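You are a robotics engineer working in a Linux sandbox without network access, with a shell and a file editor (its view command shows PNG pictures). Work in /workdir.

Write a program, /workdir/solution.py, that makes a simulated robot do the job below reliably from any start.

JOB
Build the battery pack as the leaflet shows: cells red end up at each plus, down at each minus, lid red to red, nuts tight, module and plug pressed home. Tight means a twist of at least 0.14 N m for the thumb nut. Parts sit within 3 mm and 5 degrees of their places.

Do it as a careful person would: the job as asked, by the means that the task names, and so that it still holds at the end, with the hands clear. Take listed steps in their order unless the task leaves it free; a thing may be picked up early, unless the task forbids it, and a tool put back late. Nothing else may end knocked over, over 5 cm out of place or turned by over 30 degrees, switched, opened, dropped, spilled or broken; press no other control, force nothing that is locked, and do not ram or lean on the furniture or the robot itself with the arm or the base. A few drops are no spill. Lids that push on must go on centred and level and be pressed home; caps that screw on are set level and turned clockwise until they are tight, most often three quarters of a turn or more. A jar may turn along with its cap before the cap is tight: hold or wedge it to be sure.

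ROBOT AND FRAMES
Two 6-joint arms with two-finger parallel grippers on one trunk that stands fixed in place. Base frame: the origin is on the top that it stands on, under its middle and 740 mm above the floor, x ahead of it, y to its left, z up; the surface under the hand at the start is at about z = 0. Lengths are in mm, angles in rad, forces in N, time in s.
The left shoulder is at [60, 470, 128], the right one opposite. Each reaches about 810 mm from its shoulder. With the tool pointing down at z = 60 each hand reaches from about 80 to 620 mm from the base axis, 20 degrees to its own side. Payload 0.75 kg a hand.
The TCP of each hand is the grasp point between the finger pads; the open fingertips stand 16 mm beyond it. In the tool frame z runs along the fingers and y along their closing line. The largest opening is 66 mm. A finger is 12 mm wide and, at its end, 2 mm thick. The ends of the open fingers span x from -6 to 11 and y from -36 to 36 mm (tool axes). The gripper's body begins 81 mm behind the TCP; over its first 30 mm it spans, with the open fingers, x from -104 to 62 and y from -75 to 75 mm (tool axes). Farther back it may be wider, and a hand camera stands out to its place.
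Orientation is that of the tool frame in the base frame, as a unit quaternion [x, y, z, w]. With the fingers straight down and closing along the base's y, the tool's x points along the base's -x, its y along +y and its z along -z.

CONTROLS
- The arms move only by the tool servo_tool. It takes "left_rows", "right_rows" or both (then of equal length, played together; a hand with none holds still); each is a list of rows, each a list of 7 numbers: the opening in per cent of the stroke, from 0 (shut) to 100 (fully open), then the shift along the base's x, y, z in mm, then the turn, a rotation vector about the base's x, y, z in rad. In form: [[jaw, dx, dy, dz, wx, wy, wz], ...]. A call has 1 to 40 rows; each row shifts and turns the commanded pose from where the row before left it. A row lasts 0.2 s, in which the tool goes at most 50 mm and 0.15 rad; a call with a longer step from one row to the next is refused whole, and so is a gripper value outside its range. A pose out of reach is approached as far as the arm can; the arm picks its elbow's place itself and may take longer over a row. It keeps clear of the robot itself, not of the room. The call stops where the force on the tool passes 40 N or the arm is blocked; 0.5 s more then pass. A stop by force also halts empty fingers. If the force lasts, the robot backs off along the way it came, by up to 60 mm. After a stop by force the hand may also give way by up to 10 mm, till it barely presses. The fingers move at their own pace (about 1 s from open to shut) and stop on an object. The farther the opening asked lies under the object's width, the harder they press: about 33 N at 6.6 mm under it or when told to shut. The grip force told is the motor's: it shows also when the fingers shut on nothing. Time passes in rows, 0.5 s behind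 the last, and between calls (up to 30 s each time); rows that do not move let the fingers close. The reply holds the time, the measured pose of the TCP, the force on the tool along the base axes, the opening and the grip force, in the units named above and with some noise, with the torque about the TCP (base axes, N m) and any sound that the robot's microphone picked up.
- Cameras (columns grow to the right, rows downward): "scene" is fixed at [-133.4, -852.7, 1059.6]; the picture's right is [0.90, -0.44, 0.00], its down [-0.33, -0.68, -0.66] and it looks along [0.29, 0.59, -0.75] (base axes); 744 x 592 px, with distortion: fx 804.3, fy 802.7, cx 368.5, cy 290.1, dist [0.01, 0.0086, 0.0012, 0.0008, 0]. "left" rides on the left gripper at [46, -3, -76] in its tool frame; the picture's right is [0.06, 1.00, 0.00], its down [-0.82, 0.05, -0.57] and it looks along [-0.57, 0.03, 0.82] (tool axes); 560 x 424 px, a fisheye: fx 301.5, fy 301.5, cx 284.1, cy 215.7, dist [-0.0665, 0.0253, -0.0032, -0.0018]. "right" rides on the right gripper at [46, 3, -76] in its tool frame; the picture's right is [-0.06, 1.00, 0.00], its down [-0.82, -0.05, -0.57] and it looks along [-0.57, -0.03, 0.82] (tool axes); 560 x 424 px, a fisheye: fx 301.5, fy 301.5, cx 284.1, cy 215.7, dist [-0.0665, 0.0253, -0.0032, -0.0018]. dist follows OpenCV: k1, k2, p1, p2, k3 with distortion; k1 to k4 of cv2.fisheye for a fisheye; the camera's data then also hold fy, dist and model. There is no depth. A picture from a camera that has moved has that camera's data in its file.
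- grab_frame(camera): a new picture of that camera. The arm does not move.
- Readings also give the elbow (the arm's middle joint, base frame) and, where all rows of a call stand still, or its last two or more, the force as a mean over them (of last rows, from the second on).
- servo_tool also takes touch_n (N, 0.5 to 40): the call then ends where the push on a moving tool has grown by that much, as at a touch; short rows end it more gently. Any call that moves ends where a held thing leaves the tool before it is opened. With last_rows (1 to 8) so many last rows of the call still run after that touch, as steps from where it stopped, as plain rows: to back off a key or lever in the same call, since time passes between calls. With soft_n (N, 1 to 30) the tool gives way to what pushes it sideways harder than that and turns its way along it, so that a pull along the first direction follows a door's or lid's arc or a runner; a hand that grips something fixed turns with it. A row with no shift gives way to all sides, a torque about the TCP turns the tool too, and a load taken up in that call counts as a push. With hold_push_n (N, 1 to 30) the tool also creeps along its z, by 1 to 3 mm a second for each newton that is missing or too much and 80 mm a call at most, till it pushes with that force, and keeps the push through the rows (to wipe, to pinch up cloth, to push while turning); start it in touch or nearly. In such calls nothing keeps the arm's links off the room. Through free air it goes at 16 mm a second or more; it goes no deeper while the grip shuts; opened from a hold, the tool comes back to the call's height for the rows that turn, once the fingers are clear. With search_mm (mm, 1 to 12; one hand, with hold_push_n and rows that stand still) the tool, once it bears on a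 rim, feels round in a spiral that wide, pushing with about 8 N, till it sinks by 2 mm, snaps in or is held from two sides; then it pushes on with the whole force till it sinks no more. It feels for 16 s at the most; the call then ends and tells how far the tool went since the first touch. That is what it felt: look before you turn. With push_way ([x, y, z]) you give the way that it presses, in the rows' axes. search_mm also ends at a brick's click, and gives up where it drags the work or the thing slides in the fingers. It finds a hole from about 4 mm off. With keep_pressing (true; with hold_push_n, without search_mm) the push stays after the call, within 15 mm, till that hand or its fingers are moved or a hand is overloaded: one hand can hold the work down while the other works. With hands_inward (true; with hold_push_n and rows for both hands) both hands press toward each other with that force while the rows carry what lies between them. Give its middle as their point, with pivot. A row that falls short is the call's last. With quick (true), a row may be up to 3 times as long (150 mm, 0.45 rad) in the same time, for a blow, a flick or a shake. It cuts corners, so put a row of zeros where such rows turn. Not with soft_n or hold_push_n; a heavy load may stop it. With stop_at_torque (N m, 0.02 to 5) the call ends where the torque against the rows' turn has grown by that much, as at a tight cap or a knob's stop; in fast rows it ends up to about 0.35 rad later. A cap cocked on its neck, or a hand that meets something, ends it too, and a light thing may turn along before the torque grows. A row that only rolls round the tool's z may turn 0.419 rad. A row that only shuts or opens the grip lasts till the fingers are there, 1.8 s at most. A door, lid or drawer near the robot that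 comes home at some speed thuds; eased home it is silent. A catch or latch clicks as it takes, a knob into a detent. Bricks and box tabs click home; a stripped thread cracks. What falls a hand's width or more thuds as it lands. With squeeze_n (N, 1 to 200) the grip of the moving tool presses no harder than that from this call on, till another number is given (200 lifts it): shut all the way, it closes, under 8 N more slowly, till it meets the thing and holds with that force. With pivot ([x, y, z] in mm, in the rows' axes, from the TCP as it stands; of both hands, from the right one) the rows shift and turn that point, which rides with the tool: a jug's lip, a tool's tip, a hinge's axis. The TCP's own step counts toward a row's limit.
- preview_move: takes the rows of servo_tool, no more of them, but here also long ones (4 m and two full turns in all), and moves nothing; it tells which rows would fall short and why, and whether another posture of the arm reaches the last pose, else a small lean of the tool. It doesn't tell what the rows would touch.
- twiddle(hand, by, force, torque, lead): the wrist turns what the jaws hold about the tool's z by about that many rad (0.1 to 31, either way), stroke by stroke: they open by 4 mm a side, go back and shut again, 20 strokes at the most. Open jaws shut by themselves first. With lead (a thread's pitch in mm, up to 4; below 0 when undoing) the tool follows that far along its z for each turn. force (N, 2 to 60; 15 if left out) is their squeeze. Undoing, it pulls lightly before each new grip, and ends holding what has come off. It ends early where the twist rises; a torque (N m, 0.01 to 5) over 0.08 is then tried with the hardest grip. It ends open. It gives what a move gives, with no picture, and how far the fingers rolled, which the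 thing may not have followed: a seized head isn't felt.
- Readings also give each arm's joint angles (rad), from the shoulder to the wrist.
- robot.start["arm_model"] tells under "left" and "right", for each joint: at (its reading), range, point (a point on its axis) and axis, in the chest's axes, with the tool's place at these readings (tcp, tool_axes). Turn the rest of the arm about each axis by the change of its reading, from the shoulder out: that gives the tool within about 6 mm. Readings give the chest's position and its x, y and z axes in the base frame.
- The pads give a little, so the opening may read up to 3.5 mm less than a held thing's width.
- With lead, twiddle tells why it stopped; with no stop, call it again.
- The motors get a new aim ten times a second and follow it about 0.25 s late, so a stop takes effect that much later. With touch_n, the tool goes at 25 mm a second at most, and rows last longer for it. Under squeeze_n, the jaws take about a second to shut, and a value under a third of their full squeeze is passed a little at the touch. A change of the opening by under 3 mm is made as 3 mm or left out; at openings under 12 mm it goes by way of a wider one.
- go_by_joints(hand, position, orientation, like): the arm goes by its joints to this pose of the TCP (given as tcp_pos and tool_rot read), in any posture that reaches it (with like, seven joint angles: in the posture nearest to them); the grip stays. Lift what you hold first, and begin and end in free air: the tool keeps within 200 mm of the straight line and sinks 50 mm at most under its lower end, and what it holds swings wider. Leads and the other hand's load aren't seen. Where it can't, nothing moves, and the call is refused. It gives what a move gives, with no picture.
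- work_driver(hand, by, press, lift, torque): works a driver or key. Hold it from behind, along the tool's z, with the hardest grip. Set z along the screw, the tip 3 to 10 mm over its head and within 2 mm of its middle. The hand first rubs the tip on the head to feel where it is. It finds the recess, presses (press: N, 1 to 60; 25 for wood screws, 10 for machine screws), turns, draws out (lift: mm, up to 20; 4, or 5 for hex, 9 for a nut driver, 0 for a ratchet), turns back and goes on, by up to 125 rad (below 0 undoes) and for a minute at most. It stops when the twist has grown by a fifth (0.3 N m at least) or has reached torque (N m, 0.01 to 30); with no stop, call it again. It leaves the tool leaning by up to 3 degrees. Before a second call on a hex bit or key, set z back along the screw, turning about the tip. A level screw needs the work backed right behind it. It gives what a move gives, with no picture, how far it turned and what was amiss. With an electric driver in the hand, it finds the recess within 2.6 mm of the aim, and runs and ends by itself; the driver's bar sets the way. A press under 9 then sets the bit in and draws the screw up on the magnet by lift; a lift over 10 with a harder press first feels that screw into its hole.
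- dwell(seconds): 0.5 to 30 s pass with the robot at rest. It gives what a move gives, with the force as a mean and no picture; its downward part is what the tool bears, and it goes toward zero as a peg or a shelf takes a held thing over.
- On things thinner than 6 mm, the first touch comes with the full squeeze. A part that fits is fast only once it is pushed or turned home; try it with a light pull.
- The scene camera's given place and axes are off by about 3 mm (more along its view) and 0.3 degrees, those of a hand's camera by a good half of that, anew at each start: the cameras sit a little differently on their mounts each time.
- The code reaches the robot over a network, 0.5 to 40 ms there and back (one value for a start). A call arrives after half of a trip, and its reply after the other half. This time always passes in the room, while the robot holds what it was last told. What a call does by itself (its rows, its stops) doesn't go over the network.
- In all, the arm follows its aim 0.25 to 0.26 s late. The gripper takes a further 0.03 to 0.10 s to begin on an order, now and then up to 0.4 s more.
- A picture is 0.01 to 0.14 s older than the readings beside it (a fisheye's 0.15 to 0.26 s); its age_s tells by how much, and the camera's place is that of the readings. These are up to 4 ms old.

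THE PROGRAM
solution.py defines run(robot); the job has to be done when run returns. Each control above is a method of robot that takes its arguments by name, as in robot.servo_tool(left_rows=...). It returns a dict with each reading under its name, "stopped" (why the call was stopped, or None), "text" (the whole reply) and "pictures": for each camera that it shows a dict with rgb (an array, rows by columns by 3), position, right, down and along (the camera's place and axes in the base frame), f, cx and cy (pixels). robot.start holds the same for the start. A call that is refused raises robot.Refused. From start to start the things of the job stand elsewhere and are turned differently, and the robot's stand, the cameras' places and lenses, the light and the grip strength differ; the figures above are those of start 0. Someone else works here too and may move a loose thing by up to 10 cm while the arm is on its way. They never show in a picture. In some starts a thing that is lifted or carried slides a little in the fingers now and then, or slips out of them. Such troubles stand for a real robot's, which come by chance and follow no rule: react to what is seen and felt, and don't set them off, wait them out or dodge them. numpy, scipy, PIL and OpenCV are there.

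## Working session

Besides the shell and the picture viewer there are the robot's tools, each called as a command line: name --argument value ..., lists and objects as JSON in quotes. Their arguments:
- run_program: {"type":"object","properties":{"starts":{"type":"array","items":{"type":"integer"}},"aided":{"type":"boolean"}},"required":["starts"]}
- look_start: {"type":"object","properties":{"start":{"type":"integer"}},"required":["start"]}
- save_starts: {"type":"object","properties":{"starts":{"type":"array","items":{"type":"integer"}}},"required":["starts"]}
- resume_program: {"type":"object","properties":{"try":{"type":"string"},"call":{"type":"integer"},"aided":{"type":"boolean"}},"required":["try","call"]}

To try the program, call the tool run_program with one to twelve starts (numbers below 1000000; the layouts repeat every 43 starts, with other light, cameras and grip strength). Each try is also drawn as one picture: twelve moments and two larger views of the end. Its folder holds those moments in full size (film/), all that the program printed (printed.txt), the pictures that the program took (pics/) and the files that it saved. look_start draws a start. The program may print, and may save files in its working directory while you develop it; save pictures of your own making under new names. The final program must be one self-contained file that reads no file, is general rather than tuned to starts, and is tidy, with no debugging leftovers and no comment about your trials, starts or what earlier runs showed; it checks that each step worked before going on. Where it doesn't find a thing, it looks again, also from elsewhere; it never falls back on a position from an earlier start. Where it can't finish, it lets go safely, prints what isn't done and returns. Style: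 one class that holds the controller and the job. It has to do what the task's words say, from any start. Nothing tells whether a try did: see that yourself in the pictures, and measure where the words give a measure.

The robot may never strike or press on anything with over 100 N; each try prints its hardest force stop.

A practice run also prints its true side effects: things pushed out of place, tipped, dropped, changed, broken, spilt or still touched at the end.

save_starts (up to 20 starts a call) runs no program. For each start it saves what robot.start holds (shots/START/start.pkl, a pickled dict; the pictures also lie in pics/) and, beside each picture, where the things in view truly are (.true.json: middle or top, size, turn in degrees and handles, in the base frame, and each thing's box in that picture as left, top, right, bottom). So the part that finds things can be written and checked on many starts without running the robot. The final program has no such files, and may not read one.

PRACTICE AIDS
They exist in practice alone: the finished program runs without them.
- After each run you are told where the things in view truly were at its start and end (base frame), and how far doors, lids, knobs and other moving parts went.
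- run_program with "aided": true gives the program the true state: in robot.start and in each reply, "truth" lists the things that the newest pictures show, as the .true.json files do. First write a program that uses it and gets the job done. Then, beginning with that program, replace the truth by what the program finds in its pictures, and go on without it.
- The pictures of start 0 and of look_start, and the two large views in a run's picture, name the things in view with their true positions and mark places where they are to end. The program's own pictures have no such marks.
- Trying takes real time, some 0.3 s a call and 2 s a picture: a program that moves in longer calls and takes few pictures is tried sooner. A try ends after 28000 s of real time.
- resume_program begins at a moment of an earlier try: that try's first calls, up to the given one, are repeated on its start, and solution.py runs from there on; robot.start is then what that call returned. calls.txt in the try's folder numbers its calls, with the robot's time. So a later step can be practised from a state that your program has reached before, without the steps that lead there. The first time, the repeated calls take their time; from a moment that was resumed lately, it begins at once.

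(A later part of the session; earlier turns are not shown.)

```bash
cd /workdir/dev; cat src/55_motion* src/60_plan* src/65_find*
```

```text
    # ------------------------------------------------------------ moving

    def call(self, control, **arguments):
        reply = getattr(self.robot, control)(**arguments)
        for hand in self.hands:
            axes = Rotation.from_quat(reply[hand.name + "_tool_rot"]).as_matrix()
            joints = solve_joints(pose(reply[hand.name + "_tcp_pos"] - hand.shoulder, axes))
            if length(joints - hand.joints) > 0.004 or hand.name in str(arguments):
                self.set_joints(hand, joints)
            hand.opening, hand.angles = reply[hand.name + "_grip_width"], reply[hand.name + "_joint angles"]
            hand.force, hand.torque = (np.array(reply[hand.name + name]) for name in ("_force", "_torque"))
        return reply

    @staticmethod
    def lose_command(hand):
        """After a stop, the arm's commanded pose is known only roughly."""
        hand.command, hand.in_step = hand.joints + droop(hand.joints), False
        hand.bias, hand.way = np.zeros(6), np.zeros(6)

    def get_in_step(self, hand):
        """In free air, commands the arm to where it is, so that the commanded pose is known again."""
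        self.lose_command(hand)
        tool, hand.in_step = pose(hand.shoulder) @ chain(hand.command)[-1], True
        self.call("go_by_joints", hand=hand.name, position=tool[:3, 3].tolist(), like=list(hand.angles),
                  orientation=Rotation.from_matrix(tool[:3, :3]).as_quat().tolist())

    def send(self, hand, aims, **options):
        """Commands these joint angles, one a row."""
        for first in range(0, len(aims), 40):
            batch = aims[first:first + 40]
            tools = np.array([chain(joints)[-1] for joints in (hand.command, *batch)])
            turns = Rotation.from_matrix(tools[1:, :3, :3] @ tools[:-1, :3, :3].transpose(0, 2, 1)).as_rotvec()
            rows = np.c_[np.full(len(batch), hand.jaw), np.diff(tools[:, :3, 3], axis=0), turns]
            reply = self.call("servo_tool", **{hand.name + "_rows": rows.tolist()}, **options)
            hand.command = batch[-1]
            if reply["stopped"]:
                self.lose_command(hand)
                raise Setback(f"the {hand.name} arm was stopped: {reply['stopped']}")
        return reply

    @staticmethod
    def learn_play(hand, before, way):
        """In free air a joint that has moved trails its command by all its play, any other by no more than that."""
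        slack = hand.command - hand.joints - droop(hand.joints) - hand.bias
        moved = (abs(hand.joints - before) > 0.002) & (way != 0)
        turned = moved & (way == -hand.way)
        hand.play = (hand.play + 0.1 * turned * (slack * way - hand.play)).clip(0.4 * PLAY, 2.5 * PLAY)
        hand.bias = hand.bias + slack - np.where(moved, way * hand.play, slack.clip(-hand.play, hand.play))
        hand.way = np.where(moved, way, hand.way)

    def drive(self, hand, path, speed=180.0, free=True):
        """Takes the joints along a path, leading each by its play."""
        before, points = hand.joints, np.array([hand.joints, *path])
        points = np.concatenate([points[:1], *[np.linspace(a, b, 2 + int(length(b - a) / 0.05))[1:]
                                               for a, b in zip(points, points[1:])]])
        tools = np.array([chain(joints)[-1] for joints in points])
        cost = np.maximum.reduce([length(np.diff(tools[:, :3, 3], axis=0)), 330 * abs(np.diff(points, axis=0)).max(1),
                                  330 * length(np.diff(tools[:, :3, :3], axis=0).reshape(-1, 9)) / np.sqrt(2)])
        done = np.r_[0, np.cumsum(cost + 1e-9)]
        stops = np.column_stack([np.interp(ramp(done[-1], speed) * done[-1], done, column) for column in points.T])
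        ways = np.sign(np.gradient(stops, axis=0)) * (np.ptp(stops, axis=0) > 0.001)
        aims = [stop + droop(stop) + hand.bias + hand.play * way for stop, way in zip(stops, ways)]
        self.send(hand, np.array([*aims, aims[-1]]))
        if free:
            self.learn_play(hand, before, ways[-1])

    def glide(self, hand, tool, speed=60.0, free=True):
        """Moves the tool along a straight line."""
        start = self.where(hand)
        way = untwist(inverse(start) @ tool)
        shares = np.linspace(0, 1, 2 + int(length(way[:3]) / 10))[1:]
        path = self.joints_for(hand, np.array([start @ twist(way * share) for share in shares]))
        if (path < JOINT_LOW - 0.2).any() or (abs(path) > 3.04).any():
            raise Setback(f"out of the {hand.name} arm's reach")
        self.drive(hand, path, speed, free)

    def nudge(self, hand, point, place, speed=25.0, free=True):
        """Brings a point of the tool to a place by a pure shift of the command, which is finer than its turns."""
        before, now = hand.joints, apply(self.where(hand), point)
        tool, shift = chain(hand.command)[-1], (place - now) @ self.foot(hand)[:3, :3]
        aim, *beside = solve_joints(np.array([pose(shift + step) @ tool for step in (0 * X, X, Y, Z)]))
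        centre = aim - droop(before + aim - hand.command) - hand.bias - before
        effect = np.array([apply(self.tool_at(hand, before + (aim - hand.command) / 2 + step), point)
                           for step in 1e-3 * np.r_[np.zeros((1, 6)), np.eye(6)]])
        effect, extra = 1e3 * (effect[1:] - effect[0]), np.zeros(3)
        slack = hand.command - before - droop(before) - hand.bias
        high, low = (hand.play * np.where(side * slack > 0, 1, 0.7) for side in (1, -1))
        for spread in (5, 2, 0.8, 0.3, 0.1):
            tries = extra + spread * self.random.standard_normal((1500, 3))
            pull = centre + tries @ (beside - aim)
            miss = (now + (pull - pull.clip(-low, high)) @ effect - place) * [1, 1, 0.5]
            extra = tries[((miss ** 2).sum(1) + 0.002 * (tries ** 2).sum(1)).argmin()]
        aims = solve_joints(np.array([pose(share * shift + min(1, 2 * share) * extra) @ tool
                                      for share in (*ramp(length(shift), speed)[1:], 1)]))
        self.send(hand, aims)
        if free:
            self.learn_play(hand, before, np.sign(hand.joints - before))

    def set_jaw(self, hand, opening, **options):
        hand.jaw = float(np.clip(100 * opening / STROKE, 0, 100))
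        self.send(hand, np.array([hand.command] * 2), **options)

    def pushing(self, hand, joints, point, force):
        """The command with which the arm stays in this posture while a point of the tool pushes straight down."""
        lever = adjoint(pose(-apply(self.where(hand), point))) @ self.motion(hand)[:, hand.slot][:, :6]
        lead = -force * lever[2] * COMPLIANCE
        return joints + droop(joints) + hand.bias + lead + lead.clip(-hand.play, hand.play)

    # ------------------------------------------------------------ keeping clear

    def arm_balls(self, hand, joints):
        """Balls that fill an arm's two long links, in the base frame."""
        frames = [self.foot(hand) @ frame for frame in chain(joints + hand.error[:6])]
        centres = np.concatenate([np.linspace(frames[a][:3, 3], frames[b][:3, 3], 7)[1:] for a, b in ((1, 2), (2, 4))])
        return np.c_[centres, np.repeat([55, 42], 6)][2:]

    def clearance(self, hand, centres, radii, ignore=()):
        """For each set of balls, its least gap to the parts, the fixtures and the other arm (not to the table)."""
        least = np.full(len(centres), 60.0)
        for shape, where in self.scene(ignore) + [thing for part in self.parts if part not in ignore for thing in part.ghost]:
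            local = apply(inverse(where), centres)
            near = length(np.maximum(abs(local - shape.middle) - (shape.high - shape.middle), 0)) - radii < least[:, None]
            gap = np.full(near.shape, np.inf)
            gap[near] = gaps(shape, local[near])
            least = np.minimum(least, (gap - radii).min(1))
        if hand:
            other = self.hands[hand is self.hands[0]]
            for ball in [*self.arm_balls(other, other.joints), np.r_[apply(self.where(other), (0, 0, -90)), 125]]:
                least = np.minimum(least, (length(centres - ball[:3]) - radii).min(1) - ball[3])
        return least

    def carried_balls(self, hand):
        balls = hand_balls(hand.opening)
        if hand.held:
            load = part_balls(hand.held.shape)
            balls = np.r_[balls, np.c_[apply(hand.held.local, load[:, :3]), load[:, 3]]]
        return balls

    def room(self, hand, tools):
        """The gap that hand and load have at each of these poses; none at all if the pose is out of reach."""
        joints, balls = self.joints_for(hand, tools), self.carried_balls(hand)
        gap = self.clearance(None, np.array([apply(tool, balls[:, :3]) for tool in tools]), balls[:, 3], [hand.held])
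        return np.where(((joints > JOINT_LOW) & (joints < JOINT_HIGH)).all(1), gap, -np.inf)

    def passable(self, hand, path):
        """Whether the arm keeps its distance along a path; near the ends, no more than it has there."""
        points = np.array([hand.joints, *path])
        if ((points[1:-1] < JOINT_LOW) | (points[1:-1] > JOINT_HIGH)).any():
            return False
        points = np.concatenate([np.linspace(a, b, 3 + int(length(b - a) / 0.05)) for a, b in zip(points, points[1:])])
        balls, tools = self.carried_balls(hand), np.array([self.tool_at(hand, joints) for joints in points])
        links = np.array([self.arm_balls(hand, joints) for joints in points])
        centres = np.concatenate([[apply(tool, balls[:, :3]) for tool in tools], links[..., :3]], 1)
        radii = np.r_[balls[:, 3], links[0, :, 3]]
        gap = np.minimum(self.clearance(hand, centres, radii, [hand.held]), (centres[..., 2] - radii).min(1))
        done = np.r_[0, np.cumsum(length(np.diff(centres[:, :len(balls)], axis=0)).max(1))]
        needed = np.minimum(np.minimum(gap[0] + 0.1 * done, gap[-1] + 0.1 * (done[-1] - done)) - 2, 22)
        return (gap >= needed).all()

    def lifted(self, hand, joints, height, draw_in=0.0):
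        """The posture with the same turn of the tool in which hand and load are at least so high, within reach."""
        tool, balls = self.tool_at(hand, joints), self.carried_balls(hand)
        tool = raised(tool, max(0.0, height - (apply(tool, balls[:, :3])[:, 2] - balls[:, 3]).min()))
        wrist = apply(tool, -HAND * Z) - hand.shoulder
        out = length(wrist[:2])
        tool[:2, 3] -= wrist[:2] * (1 - min(max(out - draw_in, 230), np.sqrt(585 ** 2 - wrist[2] ** 2)) / out)
        return self.joints_for(hand, tool).clip(JOINT_LOW, JOINT_HIGH)

    def route(self, hand, goal):
        """A clear path to a posture; a long one leads high over the table, where something may have been moved to."""
        start = hand.joints
        if length(self.tool_at(hand, goal)[:2, 3] - self.where(hand)[:2, 3]) < 60 and self.passable(hand, [goal]):
            return [goal]
        for height, draw_in in ((120, 0), (150, 0), (130, 60), (190, 30), (190, 120)):
            path = [self.lifted(hand, start, height, draw_in), self.lifted(hand, goal, height, draw_in), goal]
            if self.passable(hand, path):
                return path
        for _ in range(60):
            ends = [self.lifted(hand, joints, *self.random.uniform((90, 0), (220, 150))) for joints in (start, goal)]
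            middle = (ends[0] + ends[1]) / 2 + self.random.normal(0, [0.4, 0.3, 0.3, 0.3, 0.3, 0.8])
            path = [ends[0], self.lifted(hand, middle.clip(JOINT_LOW, JOINT_HIGH), 130), ends[1], goal]
            if self.passable(hand, path):
                return path
        raise NoWay(f"no clear way for the {hand.name} arm")

    def park(self, hand):
        if length(hand.joints - PARKED) > 0.1:
            self.drive(hand, self.route(hand, PARKED))

    def travel(self, hand, tool):
        self.park(self.hands[hand is self.hands[0]])
        self.drive(hand, self.route(hand, self.joints_for(hand, tool)))

    # ------------------------------------------------------------ choosing grasps

    def grasp_costs(self, part, places, grasps):
        """For each hand, grasp and place of a part, how awkward it is to hold it there, and the best of its equals."""
        equals = EQUALS[part.kind]
        tools = np.array(places)[None, :, None] @ equals @ np.array([grasp.tool for grasp in grasps])[:, None, None]
        level = (abs(tools[..., 2, 1]) < 0.13) & (tools[..., 2, 2] < -0.45)
        costs = np.full((2, *level.shape), np.inf)
        for hand, cost in zip(self.hands, costs):
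            if not level.any():
                break
            joints = np.stack([self.joints_for(hand, raised(tools[level], height)) for height in (0, 35)])
            room = np.minimum(joints - JOINT_LOW, JOINT_HIGH - joints).min(0)
            strain = (0.3 * (1 - room / 0.25).clip(0) ** 2).sum(1) + 0.02 * abs(joints[0, :, 5])
            cost[level] = np.where(room.min(1) > 0, strain + 0.3 * (1 + tools[level][:, 2, 2]), np.inf)
            for grasp, some, tool in zip(grasps, cost, tools):
                within, balls = np.isfinite(some), hand_balls(grasp.width + SPREAD)
                balls[-len(BODY_BALLS):, 3] += 6
                centres = balls[:, :3] @ tool[within][:, :3, :3].transpose(0, 2, 1) + tool[within][:, None, :3, 3]
                gap, above = np.zeros(len(centres)), (centres[..., 2] - balls[:, 3]).min(1) > 0.5
                gap[above] = self.clearance(None, centres[above], balls[:, 3], [part])
                some[within] += np.where(gap > 0.5, grasp.cost + 1 / gap.clip(0.5), np.inf)
        return costs.min(-1), costs.argmin(-1)

    def resting_seats(self, part):
        """Free places on the table where a part can wait for another grasp or the other hand."""
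        count = 1 if part.kind == "nut" else 12
        places = np.array([pose((x, y, 0)) @ spin(Z, 2 * np.pi * (i + self.random.random()) / count) @ rest
                           for x in range(100, 420, 25) for y in range(-300, 301, 25) for i in range(count)
                           for rest in RESTS[part.kind]])
        balls = part_balls(part.shape)
        centres = balls[:, :3] @ places[:, :3, :3].transpose(0, 2, 1) + places[:, None, :3, 3]
        gap = self.clearance(None, centres, balls[:, 3], [part])
        order = np.argsort(-np.minimum(gap, 30) + abs(places[:, 1, 3]) / 25 + 10 * self.random.random(len(gap)))
        return [make_seat(None, places[i], 0, 30) for i in order[:200] if gap[i] > 12]

    def plan(self, part, goal, relays=True):
        """The first leg of the easiest way to a seat: hand, grasp, the part's equals at both ends, and where it ends."""
        grasps, equals, seats, held = GRASPS[part.kind], EQUALS[part.kind], [goal], part.parent in self.hands
        if held:
            grasps = [*grasps, Record(tool=inverse(part.local), width=grasps[0].width, cost=0.0,
                                      unsteady=(inverse(part.local)[0, 3] / 35) ** 2 * (part.shape.radius > 60))]
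        for relayed in (False, True)[:1 + relays]:
            seats += self.resting_seats(part) if relayed else []
            places = [self.where(part), *[self.where(seat.parent) @ seat.local for seat in seats]]
            costs, best = self.grasp_costs(part, places, grasps)
            costs[..., 1] += [grasp.unsteady for grasp in grasps]
            if held:
                costs[..., 0] = np.inf
                costs[self.hands.index(part.parent), -1, 0] = 0
            remaining = np.r_[0, np.full(len(seats) - 1, np.inf)]
            for _ in range(3):
                onward = (costs[..., 1:] + remaining).min(-1, keepdims=True)
                remaining[1:] = (costs[..., 2:] + onward).min((0, 1)) + 1.5
            total = costs[..., :1] + costs[..., 1:] + remaining
            if total.min() < 2.5:
                break
        hand, grasp, seat = np.unravel_index(total.argmin(), total.shape)
        first, last = equals[best[hand, grasp, [0, seat + 1]]]
        return Record(part=part, hand=self.hands[hand], grasp=grasps[grasp], first=first, last=last, seat=seats[seat],
                      cost=total.min())


    # ------------------------------------------------------------ finding the parts

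    def lose(self, part):
        """Forgets where a part is; what is built on the cradle stays with it."""
        if part is self.stand:
            for cell in self.known("cell"):
                if cell.parent is part:
                    self.lose(cell)
        if part.parent not in self.hands:
            part.ghost = [(other.shape, self.where(other)) for other in self.known() if part in self.lineage(other)]
        part.hint, part.local, part.parent, part.seat = self.where(part)[:3, 3], None, None, None

    def spot(self, view, part):
        """Seeks a part that stands on the table by its colours, and corrects the filter with the sighting."""
        load = [other for other in self.parts if part in self.lineage(other)[:-1]]
        riders = [(other.shape, reduce(np.matmul, [link.local for link in self.lineage(other)[1:]])) for other in load]
        if part is self.stand and not load:
            riders = [(SHAPES["cell"], cell_in_stand(hole, False)) for hole in STAND_HOLES]
        maps, found = colour_maps(view, self.scene([part, *load])), []
        for rest in RESTS[part.kind]:
            score, place = detect(view, maps, [(part.shape, rest), *riders], self.random)
            found.append((score, on_table(place) @ rest))
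        score, seen = max(found, key=lambda pair: pair[0])
        if score < (0.68 if riders else 0.8):
            part.hint = seen[:3, 3] if score > 0.6 else part.hint
            return False
        if part.local is None:
            self.assign(part, None, seen, (50, 0.5, 0.05, 0.001))
            part.rough = True
        where = self.where(part)
        ray = where[:3, 3] - view.camera[:3, 3]
        across, blur = np.linalg.svd([ray])[2][1:], 0.7 + 1.5 * length(ray) / view.lens.f[0]
        slope = block_diag(across @ where[:3, :3], where[2, :3]) @ self.link(view.hand, part)
        miss = np.r_[across @ (seen - where)[:3, 3], np.arctan(np.tan(untwist(seen @ inverse(where))[5]))]
        spread = slope @ self.covariance @ slope.T + np.diag([blur, blur, 1.5 * blur / part.shape.radius]) ** 2
        if miss @ np.linalg.solve(spread, miss) > 30:
            return False
        gain = np.linalg.solve(spread, slope @ self.covariance).T
        self.correct(gain @ miss)
        self.covariance = self.covariance - gain @ spread @ gain.T
        view.camera = self.where(view.hand) @ view.hand.mount
        return True

    def discover(self, view):
        """Seeks in a picture the parts whose places aren't known."""
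        absent = []
        for part in self.parts:
            if part.kind == "cell" and part.local is None and self.stand.local is not None and "cell" not in absent:
                self.count_cells(view)
            if part.local is None and part.kind not in absent and not self.spot(view, part):
                absent.append(part.kind)
        self.refine(view)

    def count_cells(self, view):
        filled = [cell.local[:2, 3] for cell in self.known("cell") if cell.parent is self.stand]
        holes = [hole for hole in STAND_HOLES if all(length(place - hole) > 10 for place in filled)]
        missing, stand = [part for part in self.parts if part.kind == "cell" and part.local is None], self.where(self.stand)
        for cell, local in zip(missing, read_stand(view, self.scene(), stand, holes, self.random)):
            self.assign(cell, self.stand, stand @ local, (0.4, 0, 0.2, 0.01))

    def overview(self):
        for hand in self.hands:
            self.park(hand)
        return self.picture(self.scene_camera)

    def view_of(self, points, hands=None):
        """A picture from a hand that is brought where it sees these points best."""
        tools = np.array([pose(points.mean(0)) @ spin(Z, yaw) @ spin(Y, np.pi + lean) @ pose(-distance * Z)
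                          for yaw in np.arange(16) * np.pi / 8 for lean in (0, 0.35, -0.35, 0.7) for distance in (150, 200)])
        options = []
        for hand in hands or self.hands:
            shown = usable(hand.sight, project(hand.sight.lens, np.array([apply(inverse(tool @ hand.mount), points)
                                                                          for tool in tools])))
            costs = (length(self.joints_for(hand, tools) - hand.joints) / 3 + 8 * (1 + tools[:, 2, 2]) - 6 * shown.mean(1)
                     + 5 * bool(hand.held) + self.random.random(len(tools)) / 2)
            good = self.room(hand, tools) > 35
            options += [(cost, hand, tool) for cost, tool in zip(costs[good], tools[good])]
        for _, hand, tool in sorted(options, key=lambda option: option[0])[:6]:
            try:
                if not hand.held and hand.jaw < 100:
                    self.set_jaw(hand, STROKE)
                self.travel(hand, tool)
                return self.picture(hand)
            except NoWay:
                continue
        return None

    def outline(self, part):
        return apply(self.where(part), corners_of(part.shape))

    def find_missing(self):
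        """Looks from ever more places, first where most of the table is still unexplained, till all parts are found."""
        grid = np.moveaxis(np.mgrid[-60:580:15, -540:541:15, 5:6], 0, -1)[:, :, 0]
        unseen = np.zeros(grid.shape[:2])

        def near(point, reach):
            return np.exp(-(length(grid - point * (X + Y)) / reach) ** 2)

        for attempt in range(24):
            missing = [part for part in self.parts if part.local is None]
            if not missing:
                return
            if attempt % 12 == 0:
                unseen = (near(250 * X, 450) + 0.2) * (gaps_to(self.fixtures, grid) > 5)
                view = self.overview()
            else:
                worth = unseen * (1 + sum(30 * near(part.hint, 90) for part in missing if part.hint is not None))
                target = grid.reshape(-1, 3)[cv2.GaussianBlur(worth, (0, 0), 2).argmax()]
                unseen *= 1 - 0.9 * near(target, 90)
                view = self.view_of(target + 60 * np.array([X, -X, Y, -Y, 0 * X]))
                if view is None:
                    continue
                self.refine(view)
            self.discover(view)
            bare = cv2.erode(colour_maps(view, self.scene())[TABLE] * view.free, np.ones((5, 5)))
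            unseen *= 1 - 0.95 * bare[pixels_of(view, grid)] * (length(grid - view.camera[:3, 3]) < 2.3 * view.lens.f[0])
        raise Impasse("can't find the " + ", ".join(part.kind for part in self.parts if part.local is None))

    def take_stock(self):
        """Clears the view, finds the leaflet and the parts, and calibrates each arm on the large part nearest to it."""
        for hand in self.hands:
            self.get_in_step(hand)
            self.drive(hand, [np.r_[hand.joints[0], PARKED[1:5], hand.joints[5]], PARKED])
        view = without_arms(self.overview(), make_view(self.robot.start["pictures"]["scene"]))
        score, place = detect_leaflet(view, colour_maps(view, self.fixtures), self.random)
        if score > 0.6:
            self.fixtures.append((LEAFLET, on_table(place) @ LEAFLET_LEAN))
        self.discover(view)
        for hand in self.hands:
            large = [part for part in self.known() if part.shape.radius > 60]
            for part in sorted(large, key=lambda part: length(self.where(part)[:3, 3] - hand.shoulder - 200 * X)):
                view = self.view_of(self.outline(part), [hand])
                if view and self.spot(view, part):
                    self.refine(view)
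                    self.discover(view)
                    part.rough = False
                    break

    def inspect(self, part):
        """Finds a part anew, in a near picture that shows all of it."""
        view = self.view_of(self.outline(part))
        if view:
            self.lose(part)
            self.refine(view)
            self.discover(view)
        part.rough = False

    def confirm(self, view, part):
        """Makes sure that a part and what bears it are where they are thought to be."""
        for link in self.lineage(part):
            if self.seen(view, link) is False:
                self.lose(link)
                self.discover(view)
                raise Setback(f"the {link.kind} is not where it was")
```

```bash
cd /workdir/dev; cat src/70_skills*
```

```text
    # ------------------------------------------------------------ taking and putting

    def holds(self, hand, width):
        return -4.5 < hand.opening - width < 2

    def watch(self, hand):
        """Looks at the held part, which may have slid in the fingers."""
        part, view = hand.held, self.picture(hand)
        if not self.holds(hand, GRASPS[part.kind][0].width):
            raise Setback(f"the {part.kind} has slipped out of the fingers")
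        before = self.snapshot()
        for slide in (0.15, 1.5, 5, 12):
            self.restore(before)
            spread = adjoint(inverse(part.local)) @ np.diag([1, 0.05, 1, 0.002, 0.025, 0.002]) * slide
            spread[5] *= part.kind not in ("cell", "nut")
            self.covariance[part.slot, part.slot] += spread @ spread.T
            self.refine(view)
            if self.seen(view, part) and part.match > hand.match * (0.85 if slide < 1 else 0.7 if slide < 10 else 0):
                hand.match = part.match
                return view
        self.restore(before)
        raise Setback(f"the {part.kind} sits askew in the fingers")

    def centre(self, hand, point, place, within):
        """Nudges a point of the tool till it is this near to a place, measured along the table."""
        for _ in range(4):
            miss = apply(self.where(hand), point) - place
            if length(miss[:2]) < within and abs(miss[2]) < 1.5:
                break
            self.nudge(hand, point, place)

    def grip(self, hand, part, grasp, equal):
        """Comes down on a part with open fingers, looking on the way, and shuts them."""
        def tool(height=0.0):
            return raised(self.where(part) @ equal @ grasp.tool, height)

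        self.set_jaw(hand, grasp.width + SPREAD)
        self.travel(hand, tool(55))
        self.confirm(self.look(hand), part)
        self.glide(hand, tool(25))
        self.confirm(self.look(hand), part)
        self.glide(hand, tool(8))
        self.nudge(hand, 10 * Z, apply(tool(), 10 * Z))
        self.centre(hand, 10 * Z, apply(tool(), 10 * Z), 1.5)
        self.set_jaw(hand, 0)
        if not self.holds(hand, grasp.width):
            self.set_jaw(hand, grasp.width + SPREAD)
            self.lose(part)
            raise Setback(f"the fingers missed the {part.kind}")

    def take(self, leg):
        hand, part = leg.hand, leg.part
        self.grip(hand, part, leg.grasp, leg.first)
        lift, local = 75 if part.parent else 40, inverse(self.where(hand)) @ self.where(part) @ leg.first
        local[1, 3] -= apply(local, apply(leg.grasp.tool, 0 * Z))[1]
        self.assign(part, hand, self.where(hand) @ local, (0.7, 0.02, 0.7, 0.02))
        hand.held, hand.match = part, 0.5
        self.glide(hand, raised(self.where(hand), lift))
        self.watch(hand)

    def put(self, leg):
        """Lines the held part up over its seat and lowers it; where it catches, it is tried again a little aside."""
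        hand, part, seat = leg.hand, leg.part, leg.seat

        def place(height, aside=0 * X):
            return pose(aside + height * Z) @ self.where(seat.parent) @ seat.local @ leg.last

        def look():
            for bearer in self.lineage(seat.parent)[:1]:
                self.loosen(bearer, 0.5, 0.005)
            self.confirm(self.watch(hand), seat.parent)

        sides = (30, -30) if seat.parent and part.shape.radius > 60 else (0,)
        hovers = np.array([place(seat.hover) @ pose(side * Y) @ inverse(part.local) for side in sides])
        self.travel(hand, hovers[self.room(hand, hovers).argmax()])
        look()
        tip = apply(inverse(place(0)), place(0)[:3, 3] - CELL_HALF * Z * (part.kind == "cell" and bool(seat.parent)))
        for ahead, across in ASIDE:
            self.glide(hand, place(seat.entry + 9) @ inverse(part.local))
            look()
            way = unit(np.cross(self.where(hand)[:3, 1], Z))
            aside = ahead * way + across * np.cross(Z, way)
            if seat.parent:
                self.glide(hand, place(seat.entry + 5, aside) @ inverse(part.local), 20)
                self.centre(hand, apply(part.local, tip), apply(place(seat.entry + 3, aside), tip), 0.8)
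            heights = np.linspace(seat.entry + 3, -2, 2 + int(seat.entry / 8))[1:]
            if all(self.lower(hand, apply(part.local, tip), apply(place(height, aside * (i == 0)), tip), height)
                   for i, height in enumerate(heights)):
                look()
                if abs(apply(self.where(part), corners_of(part.shape)) - apply(place(0), corners_of(part.shape)))[:, 2].max() < 3.5:
                    return
        raise Setback(f"the {part.kind} doesn't go into its place")

    def lower(self, hand, point, place, height):
        """Lowers a point of the tool to a place at this height over the seat, with a second, harder push if need be."""
        for _ in range(2):
            self.nudge(hand, point, place, free=False)
            if (apply(self.where(hand), point) - place)[2] < 3 - min(height, 0):
                return True
        return False

    def release(self, leg):
        """Opens the fingers, draws back and sees whether the part stays in its seat."""
        hand, part, seat = leg.hand, leg.part, leg.seat
        self.nudge(hand, 10 * Z, apply(self.where(hand), 10 * Z), free=False)
        where = self.where(seat.parent) @ seat.local
        if seat.parent is None:
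            now = self.where(part) @ inverse(leg.last)
            where = pose((*now[:2, 3], where[2, 3]), turn(untwist(now @ inverse(where))[5] * Z) @ where[:3, :3])
        self.set_jaw(hand, leg.grasp.width + SPREAD)
        hand.held = None
        self.assign(part, seat.parent, where, (0.8, 0.01, 1.5, 0.02) if seat.parent else (2, 0.05, 0.05, 0.001), seat)
        self.glide(hand, raised(self.where(hand), 40))
        self.confirm(self.look(hand), part)

    # ------------------------------------------------------------ tightening and pressing

    def upright_grasp(self, part):
        """The hand, grasp and equal with which a seated part is best held from straight above."""
        grasps = [grasp for grasp in GRASPS[part.kind] if grasp.tool[2, 2] < -0.9]
        costs, best = self.grasp_costs(part, [self.where(part)], grasps)
        if np.isinf(costs.min()):
            raise Impasse(f"can't reach the {part.kind} from above")
        hand, grasp, _ = np.unravel_index(costs.argmin(), costs.shape)
        return self.hands[hand], grasps[grasp], EQUALS[part.kind][best[hand, grasp, 0]]

    def roll_range(self, hand, nut, grasp):
        """The longest stretch of the last joint over which the hand keeps clear while it turns a nut."""
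        joints, balls = self.joints_for(hand, self.where(nut) @ grasp.tool), hand_balls(grasp.width + SPREAD)
        rolls, body = np.arange(-2.6, 2.61, 0.2), balls[balls[:, 2] < -20]
        centres = np.array([apply(self.tool_at(hand, np.r_[joints[:5], roll]), body[:, :3]) for roll in rolls])
        gap = self.clearance(None, centres, body[:, 3], [nut])
        clear = np.r_[False, gap >= min(12, np.percentile(gap, 70)), False]
        starts, ends = np.flatnonzero(np.diff(clear)).reshape(-1, 2).T
        longest = (ends - starts).argmax()
        return rolls[starts[longest]], rolls[ends[longest] - 1]

    def roll(self, hand, joints, angle, pace, push):
        """Turns the last joint on from this posture while pushing down; gives the twist that the wrist then bears."""
        aim, count = self.pushing(hand, np.r_[joints[:5], hand.joints[5]], 0 * Z, push), int(np.ceil(angle / pace))
        aim[5] = hand.command[5]
        self.send(hand, aim + np.outer(np.arange(count + 3).clip(0, count) * angle / count, np.eye(6)[5]))
        return -hand.torque @ self.where(hand)[:3, 2]

    def regrip(self, hand, nut, grasp, roll):
        """Opens the fingers, turns the hand back, centres it on the nut and shuts the fingers again."""
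        self.set_jaw(hand, grasp.width + SPREAD)
        self.drive(hand, [np.r_[self.joints_for(hand, self.where(nut) @ grasp.tool)[:5], roll]], 400)
        self.loosen(self.cradle, 1, 0.01)
        self.loosen(nut, 0.05, 0, 0.5)
        self.confirm(self.look(hand), nut)
        self.centre(hand, 10 * Z, apply(self.where(nut) @ grasp.tool, 10 * Z), 1.0)
        self.set_jaw(hand, 0)
        if not self.holds(hand, grasp.width):
            raise Setback("the fingers missed the nut")

    def tighten(self, step, nut):
        """Runs a nut down in long strokes, feels for its seat in short ones, and pulls it tight with fresh grips."""
        hand, grasp, equal = self.upright_grasp(nut)
        low, high = self.roll_range(hand, nut, grasp)
        if length(self.where(hand)[:3, 3] - self.where(nut)[:3, 3]) > 80:
            self.set_jaw(hand, grasp.width + SPREAD)
            self.travel(hand, raised(self.where(nut) @ equal @ grasp.tool, 45))
            self.confirm(self.look(hand), nut)
        self.glide(hand, self.tool_at(hand, np.r_[self.joints_for(hand, self.where(nut) @ grasp.tool)[:5], hand.joints[5]]))
        idle, pulls = [], 0
        while pulls < 3:
            if step.turned > 70:
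                raise Impasse("a thumb nut doesn't get tight")
            self.regrip(hand, nut, grasp, self.random.uniform(low, low + 0.4))
            posture = hand.joints
            if step.turned < RUN_DOWN:
                angle = min(high - posture[5], RUN_DOWN + 0.5 - step.turned)
                idle.append(self.roll(hand, posture, angle, 0.3, 3))
                step.turned += angle
                continue
            while hand.joints[5] < high:
                step.turned += 0.2
                if self.roll(hand, posture, 0.2, 0.1, 3) > np.median(idle or [0.03]) + 0.1:
                    self.roll(hand, posture, 0.2, 0.1, 6)
                    pulls += 1
                    break
        self.set_jaw(hand, grasp.width + SPREAD)
        self.glide(hand, raised(self.where(hand), 35))
        self.confirm(self.look(hand), nut)

    def press(self, part):
        """Holds a plugged part from straight above and pushes it home."""
        hand, grasp, equal = self.upright_grasp(part)
        self.grip(hand, part, grasp, equal)
        posture, point = hand.joints, apply(inverse(self.where(hand)), self.where(part)[:3, 3])
        for force in (8, 16, 24, 32, 0):
            self.send(hand, np.linspace(hand.command, self.pushing(hand, hand.joints, point, force), 4)[[1, 2, 3, 3]])
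        self.set_jaw(hand, grasp.width + SPREAD)
        self.loosen(self.cradle, 1, 0.01)
        self.loosen(part, 0.3, 0.01, 4, 0.02)
        self.glide(hand, raised(self.where(hand), 35))
        self.confirm(self.look(hand), part)

    # ------------------------------------------------------------ the job

    def choose(self, step):
        """The easiest next leg for a step, among the loose parts of its kind that point the right way best."""
        loose = [part for part in self.known(step.kind) if all(part.seat is not other.seat for other in self.steps)]
        loose = [part for part in loose if part.parent in self.hands] or loose
        upright = [round(self.where(part)[2, 2] * step.seat.local[2, 2]) for part in loose]
        loose = [part for part, value in zip(loose, upright) if value == max(upright)]
        for part in (self.cradle, *[self.lineage(part)[0] for part in loose]):
            if part.rough and part.parent is None:
                self.inspect(part)
                return None
        leg = min((self.plan(part, step.seat, relays=False) for part in loose), key=lambda leg: leg.cost)
        if leg.cost > 2.5:
            leg = min((self.plan(part, step.seat) for part in loose), key=lambda leg: leg.cost)
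        if np.isinf(leg.cost):
            raise Setback(f"no way to bring the {step.kind} to its place")
        return leg

    def seated(self, step):
        return next((part for part in self.parts if part.seat is step.seat), None)

    def advance(self, step):
        part = self.seated(step)
        if part:
            self.tighten(step, part) if step.kind == "nut" else self.press(part)
            step.fast = True
        elif leg := self.choose(step):
            if not leg.hand.held:
                self.take(leg)
            self.put(leg)
            self.release(leg)

    def recover(self):
        """After a setback: empty fingers open, and low hands rise into free air."""
        for hand in self.hands:
            if hand.held and not self.holds(hand, GRASPS[hand.held.kind][0].width):
                self.lose(hand.held)
                hand.held = None
            if not hand.held and hand.jaw == 0:
                self.set_jaw(hand, 42)
            if not hand.in_step:
                self.drive(hand, [self.lifted(hand, hand.joints, 120)], 60, free=False)
                self.get_in_step(hand)

    def undone(self):
        return [step for step in self.steps if not (step.fast and self.seated(step))]

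    def build(self):
        self.take_stock()
        setbacks = 0
        while self.undone() and setbacks < 25:
            try:
                self.find_missing()
                self.advance(self.undone()[0])
            except Setback as setback:
                print("Setback:", setback)
                setbacks += 1
                self.recover()
        for hand in self.hands:
            self.park(hand)


def run(robot):
    PackBuilder(robot).build()
```

run_program --starts '[4,21,7,0]' --aided true

```text
start 4: the program ran to its end; ended at 1256 s after 669 calls; force stops 0; side effects: none; picture: runs/026_start4/film.png
truly, at the start (base frame, mm): cell cradle middle [246.0, 34.0, 45.0], turned -90.0 degrees; teal cell middle [184.0, 251.0, 38.0], turned -65.0 degrees; teal cell middle [131.0, 268.0, 38.0], turned -15.0 degrees; teal cell middle [164.0, 200.0, 38.0], turned 35.0 degrees; teal cell middle [148.0, 234.0, 38.0], turned 85.0 degrees; teal cell middle [289.0, 329.0, 9.0], turned 11.0 degrees; teal cell middle [200.0, 217.0, 38.0], turned -175.0 degrees; yellow cell spacer middle [119.0, -115.0, 6.0], turned -44.0 degrees; contact lid middle [282.0, -250.0, 10.0], turned -81.0 degrees; thumb nut middle [324.0, -80.0, 8.0], turned 117.0 degrees; thumb nut middle [340.0, -219.0, 8.0], turned -103.0 degrees; blue protection module middle [287.0, 454.0, 9.0], turned 109.0 degrees; orange link plug middle [464.0, -217.0, 6.0], turned -162.0 degrees; battery pack leaflet middle [550.0, 44.0, 133.0], turned -94.0 degrees; cell stand middle [166.0, 243.0, 10.0], turned -65.0 degrees
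truly, at the end (base frame, mm): cell cradle middle [245.0, 35.0, 45.0], turned -90.0 degrees; teal cell middle [245.0, 45.0, 42.0], turned 150.0 degrees; teal cell middle [245.0, 68.0, 42.0], turned -39.0 degrees; teal cell middle [245.0, 90.0, 42.0], turned 56.0 degrees; teal cell middle [246.0, -21.0, 42.0], turned 60.0 degrees; teal cell middle [245.0, 1.0, 42.0], turned 8.0 degrees; teal cell middle [245.0, 23.0, 42.0], turned 146.0 degrees; yellow cell spacer middle [245.0, 35.0, 69.0], turned 91.0 degrees; contact lid middle [245.0, 35.0, 84.0], turned -89.0 degrees; thumb nut middle [246.0, -44.0, 93.0], turned 50.0 degrees; thumb nut middle [245.0, 114.0, 93.0], turned -139.0 degrees; blue protection module middle [244.0, 60.0, 103.0], turned -89.0 degrees; orange link plug middle [464.0, -217.0, 6.0], turned -162.0 degrees; battery pack leaflet middle [550.0, 44.0, 133.0], turned -94.0 degrees; cell stand middle [166.0, 242.0, 10.0], turned -64.0 degrees
^
<run_path>.Impasse: repeated: no way to bring the plug to its place

6 setbacks; real 749 s

start 21: the program ran to its end; ended at 1516 s after 740 calls; force stops 0; side effects: none; picture: runs/026_start21/film.png
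truly, at the start (base frame, mm): cell cradle middle [299.0, 63.0, 45.0], turned 159.0 degrees; teal cell middle [207.0, 226.0, 38.0], turned -113.0 degrees; teal cell middle [185.0, 276.0, 38.0], turned -63.0 degrees; teal cell middle [155.0, 207.0, 38.0], turned -13.0 degrees; teal cell middle [170.0, 242.0, 38.0], turned 37.0 degrees; teal cell middle [310.0, 260.0, 9.0], turned -53.0 degrees; teal cell middle [192.0, 191.0, 38.0], turned 137.0 degrees; yellow cell spacer middle [95.0, 7.0, 6.0], turned -101.0 degrees; contact lid middle [185.0, -131.0, 10.0], turned -87.0 degrees; thumb nut middle [271.0, -171.0, 8.0], turned 92.0 degrees; thumb nut middle [369.0, -113.0, 8.0], turned -42.0 degrees; blue protection module middle [290.0, 374.0, 9.0], turned -18.0 degrees; orange link plug middle [440.0, -201.0, 6.0], turned -79.0 degrees; battery pack leaflet middle [537.0, 96.0, 133.0], turned -95.0 degrees; cell stand middle [188.0, 234.0, 10.0], turned -113.0 degrees
truly, at the end (base frame, mm): cell cradle middle [303.0, 68.0, 45.0], turned 155.0 degrees; teal cell middle [354.0, 45.0, 42.0], turned -160.0 degrees; teal cell middle [313.0, 63.0, 42.0], turned 121.0 degrees; teal cell middle [334.0, 54.0, 42.0], turned -179.0 degrees; yellow cell spacer middle [304.0, 68.0, 69.0], turned 155.0 degrees; contact lid middle [303.0, 68.0, 84.0], turned 156.0 degrees; thumb nut middle [375.0, 35.0, 93.0], turned 75.0 degrees; thumb nut middle [232.0, 101.0, 93.0], turned -57.0 degrees; blue protection module middle [327.0, 57.0, 103.0], turned 155.0 degrees; orange link plug middle [440.0, -201.0, 6.0], turned -79.0 degrees; battery pack leaflet middle [537.0, 96.0, 133.0], turned -95.0 degrees; cell stand middle [188.0, 233.0, 10.0], turned -113.0 degrees
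rts if part.local is None))
<run_path>.Impasse: can't find the module

2 setbacks; real 870 s

start 7: the program ran to its end; ended at 775 s after 424 calls; force stops 0; side effects: none; picture: runs/026_start7/film.png
truly, at the start (base frame, mm): cell cradle middle [241.0, 64.0, 45.0], turned 63.0 degrees; teal cell middle [331.0, 300.0, 9.0], turned 168.0 degrees; teal cell middle [221.0, 322.0, 38.0], turned -44.0 degrees; teal cell middle [216.0, 246.0, 38.0], turned 6.0 degrees; teal cell middle [219.0, 284.0, 38.0], turned 56.0 degrees; teal cell middle [261.0, 319.0, 38.0], turned 106.0 degrees; teal cell middle [256.0, 243.0, 38.0], turned 156.0 degrees; yellow cell spacer middle [120.0, -54.0, 6.0], turned 92.0 degrees; contact lid middle [223.0, -165.0, 10.0], turned -108.0 degrees; thumb nut middle [344.0, -61.0, 8.0], turned -90.0 degrees; thumb nut middle [419.0, -108.0, 8.0], turned -54.0 degrees; blue protection module middle [287.0, 465.0, 9.0], turned -44.0 degrees; orange link plug middle [427.0, -158.0, 6.0], turned -31.0 degrees; battery pack leaflet middle [495.0, 144.0, 133.0], turned -86.0 degrees; cell stand middle [239.0, 283.0, 10.0], turned -94.0 degrees
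truly, at the end (base frame, mm): cell cradle middle [236.0, 56.0, 45.0], turned 67.0 degrees; teal cell middle [248.0, 87.0, 43.0], turned 149.0 degrees; teal cell middle [257.0, 107.0, 43.0], turned -123.0 degrees; teal cell middle [231.0, 46.0, 42.0], turned 33.0 degrees; teal cell middle [240.0, 66.0, 43.0], turned 37.0 degrees; teal cell middle [215.0, 5.0, 42.0], turned -3.0 degrees; teal cell middle [223.0, 25.0, 42.0], turned 93.0 degrees; yellow cell spacer middle [236.0, 56.0, 69.0], turned 67.0 degrees; contact lid middle [236.0, 57.0, 84.0], turned 68.0 degrees; thumb nut middle [205.0, -17.0, 93.0], turned -121.0 degrees; thumb nut middle [419.0, -108.0, 8.0], turned -54.0 degrees; blue protection module middle [287.0, 465.0, 9.0], turned -44.0 degrees; orange link plug middle [427.0, -158.0, 6.0], turned -31.0 degrees; cell stand middle [238.0, 283.0, 10.0], turned -94.0 degrees; battery pack leaflet middle [495.0, 144.0, 133.0], turned -86.0 degrees
^^
<run_path>.Impasse: repeated: no way to bring the nut to its place

4 setbacks; real 428 s

start 0: the program ran to its end; ended at 827 s after 376 calls; force stops 0; side effects: none; picture: runs/026_start0/film.png
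truly, at the start (base frame, mm): cell cradle middle [189.0, -118.0, 45.0], turned -142.0 degrees; teal cell middle [322.0, 80.0, 38.0], turned -102.0 degrees; teal cell middle [291.0, 126.0, 38.0], turned -52.0 degrees; teal cell middle [275.0, 51.0, 38.0], turned -2.0 degrees; teal cell middle [283.0, 88.0, 38.0], turned 48.0 degrees; teal cell middle [416.0, 187.0, 9.0], turned 7.0 degrees; teal cell middle [314.0, 43.0, 38.0], turned 148.0 degrees; yellow cell spacer middle [152.0, -316.0, 6.0], turned 172.0 degrees; contact lid middle [302.0, -353.0, 10.0], turned -79.0 degrees; thumb nut middle [352.0, -140.0, 8.0], turned -102.0 degrees; thumb nut middle [327.0, -214.0, 8.0], turned 97.0 degrees; blue protection module middle [121.0, 251.0, 9.0], turned -33.0 degrees; orange link plug middle [393.0, -369.0, 6.0], turned -44.0 degrees; cell stand middle [303.0, 84.0, 10.0], turned -102.0 degrees; battery pack leaflet middle [558.0, -91.0, 133.0], turned -84.0 degrees
truly, at the end (base frame, mm): cell cradle middle [189.0, -116.0, 45.0], turned -142.0 degrees; teal cell middle [197.0, -110.0, 43.0], turned -67.0 degrees; teal cell middle [145.0, -150.0, 43.0], turned -97.0 degrees; teal cell middle [232.0, -83.0, 43.0], turned -177.0 degrees; teal cell middle [180.0, -123.0, 43.0], turned 7.0 degrees; teal cell middle [163.0, -136.0, 43.0], turned 113.0 degrees; teal cell middle [215.0, -96.0, 43.0], turned 108.0 degrees; yellow cell spacer middle [189.0, -116.0, 69.0], turned 37.0 degrees; contact lid middle [188.0, -116.0, 85.0], turned -143.0 degrees; thumb nut middle [352.0, -140.0, 8.0], turned -102.0 degrees; thumb nut middle [251.0, -68.0, 97.0], turned -162.0 degrees; blue protection module middle [121.0, 251.0, 9.0], turned -33.0 degrees; orange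 link plug middle [393.0, -369.0, 6.0], turned -44.0 degrees; battery pack leaflet middle [558.0, -91.0, 133.0], turned -84.0 degrees; cell stand middle [302.0, 86.0, 10.0], turned -103.0 degrees
.parts if part.local is None))
<run_path>.Impasse: can't find the nut

1 setbacks; real 364 s
```

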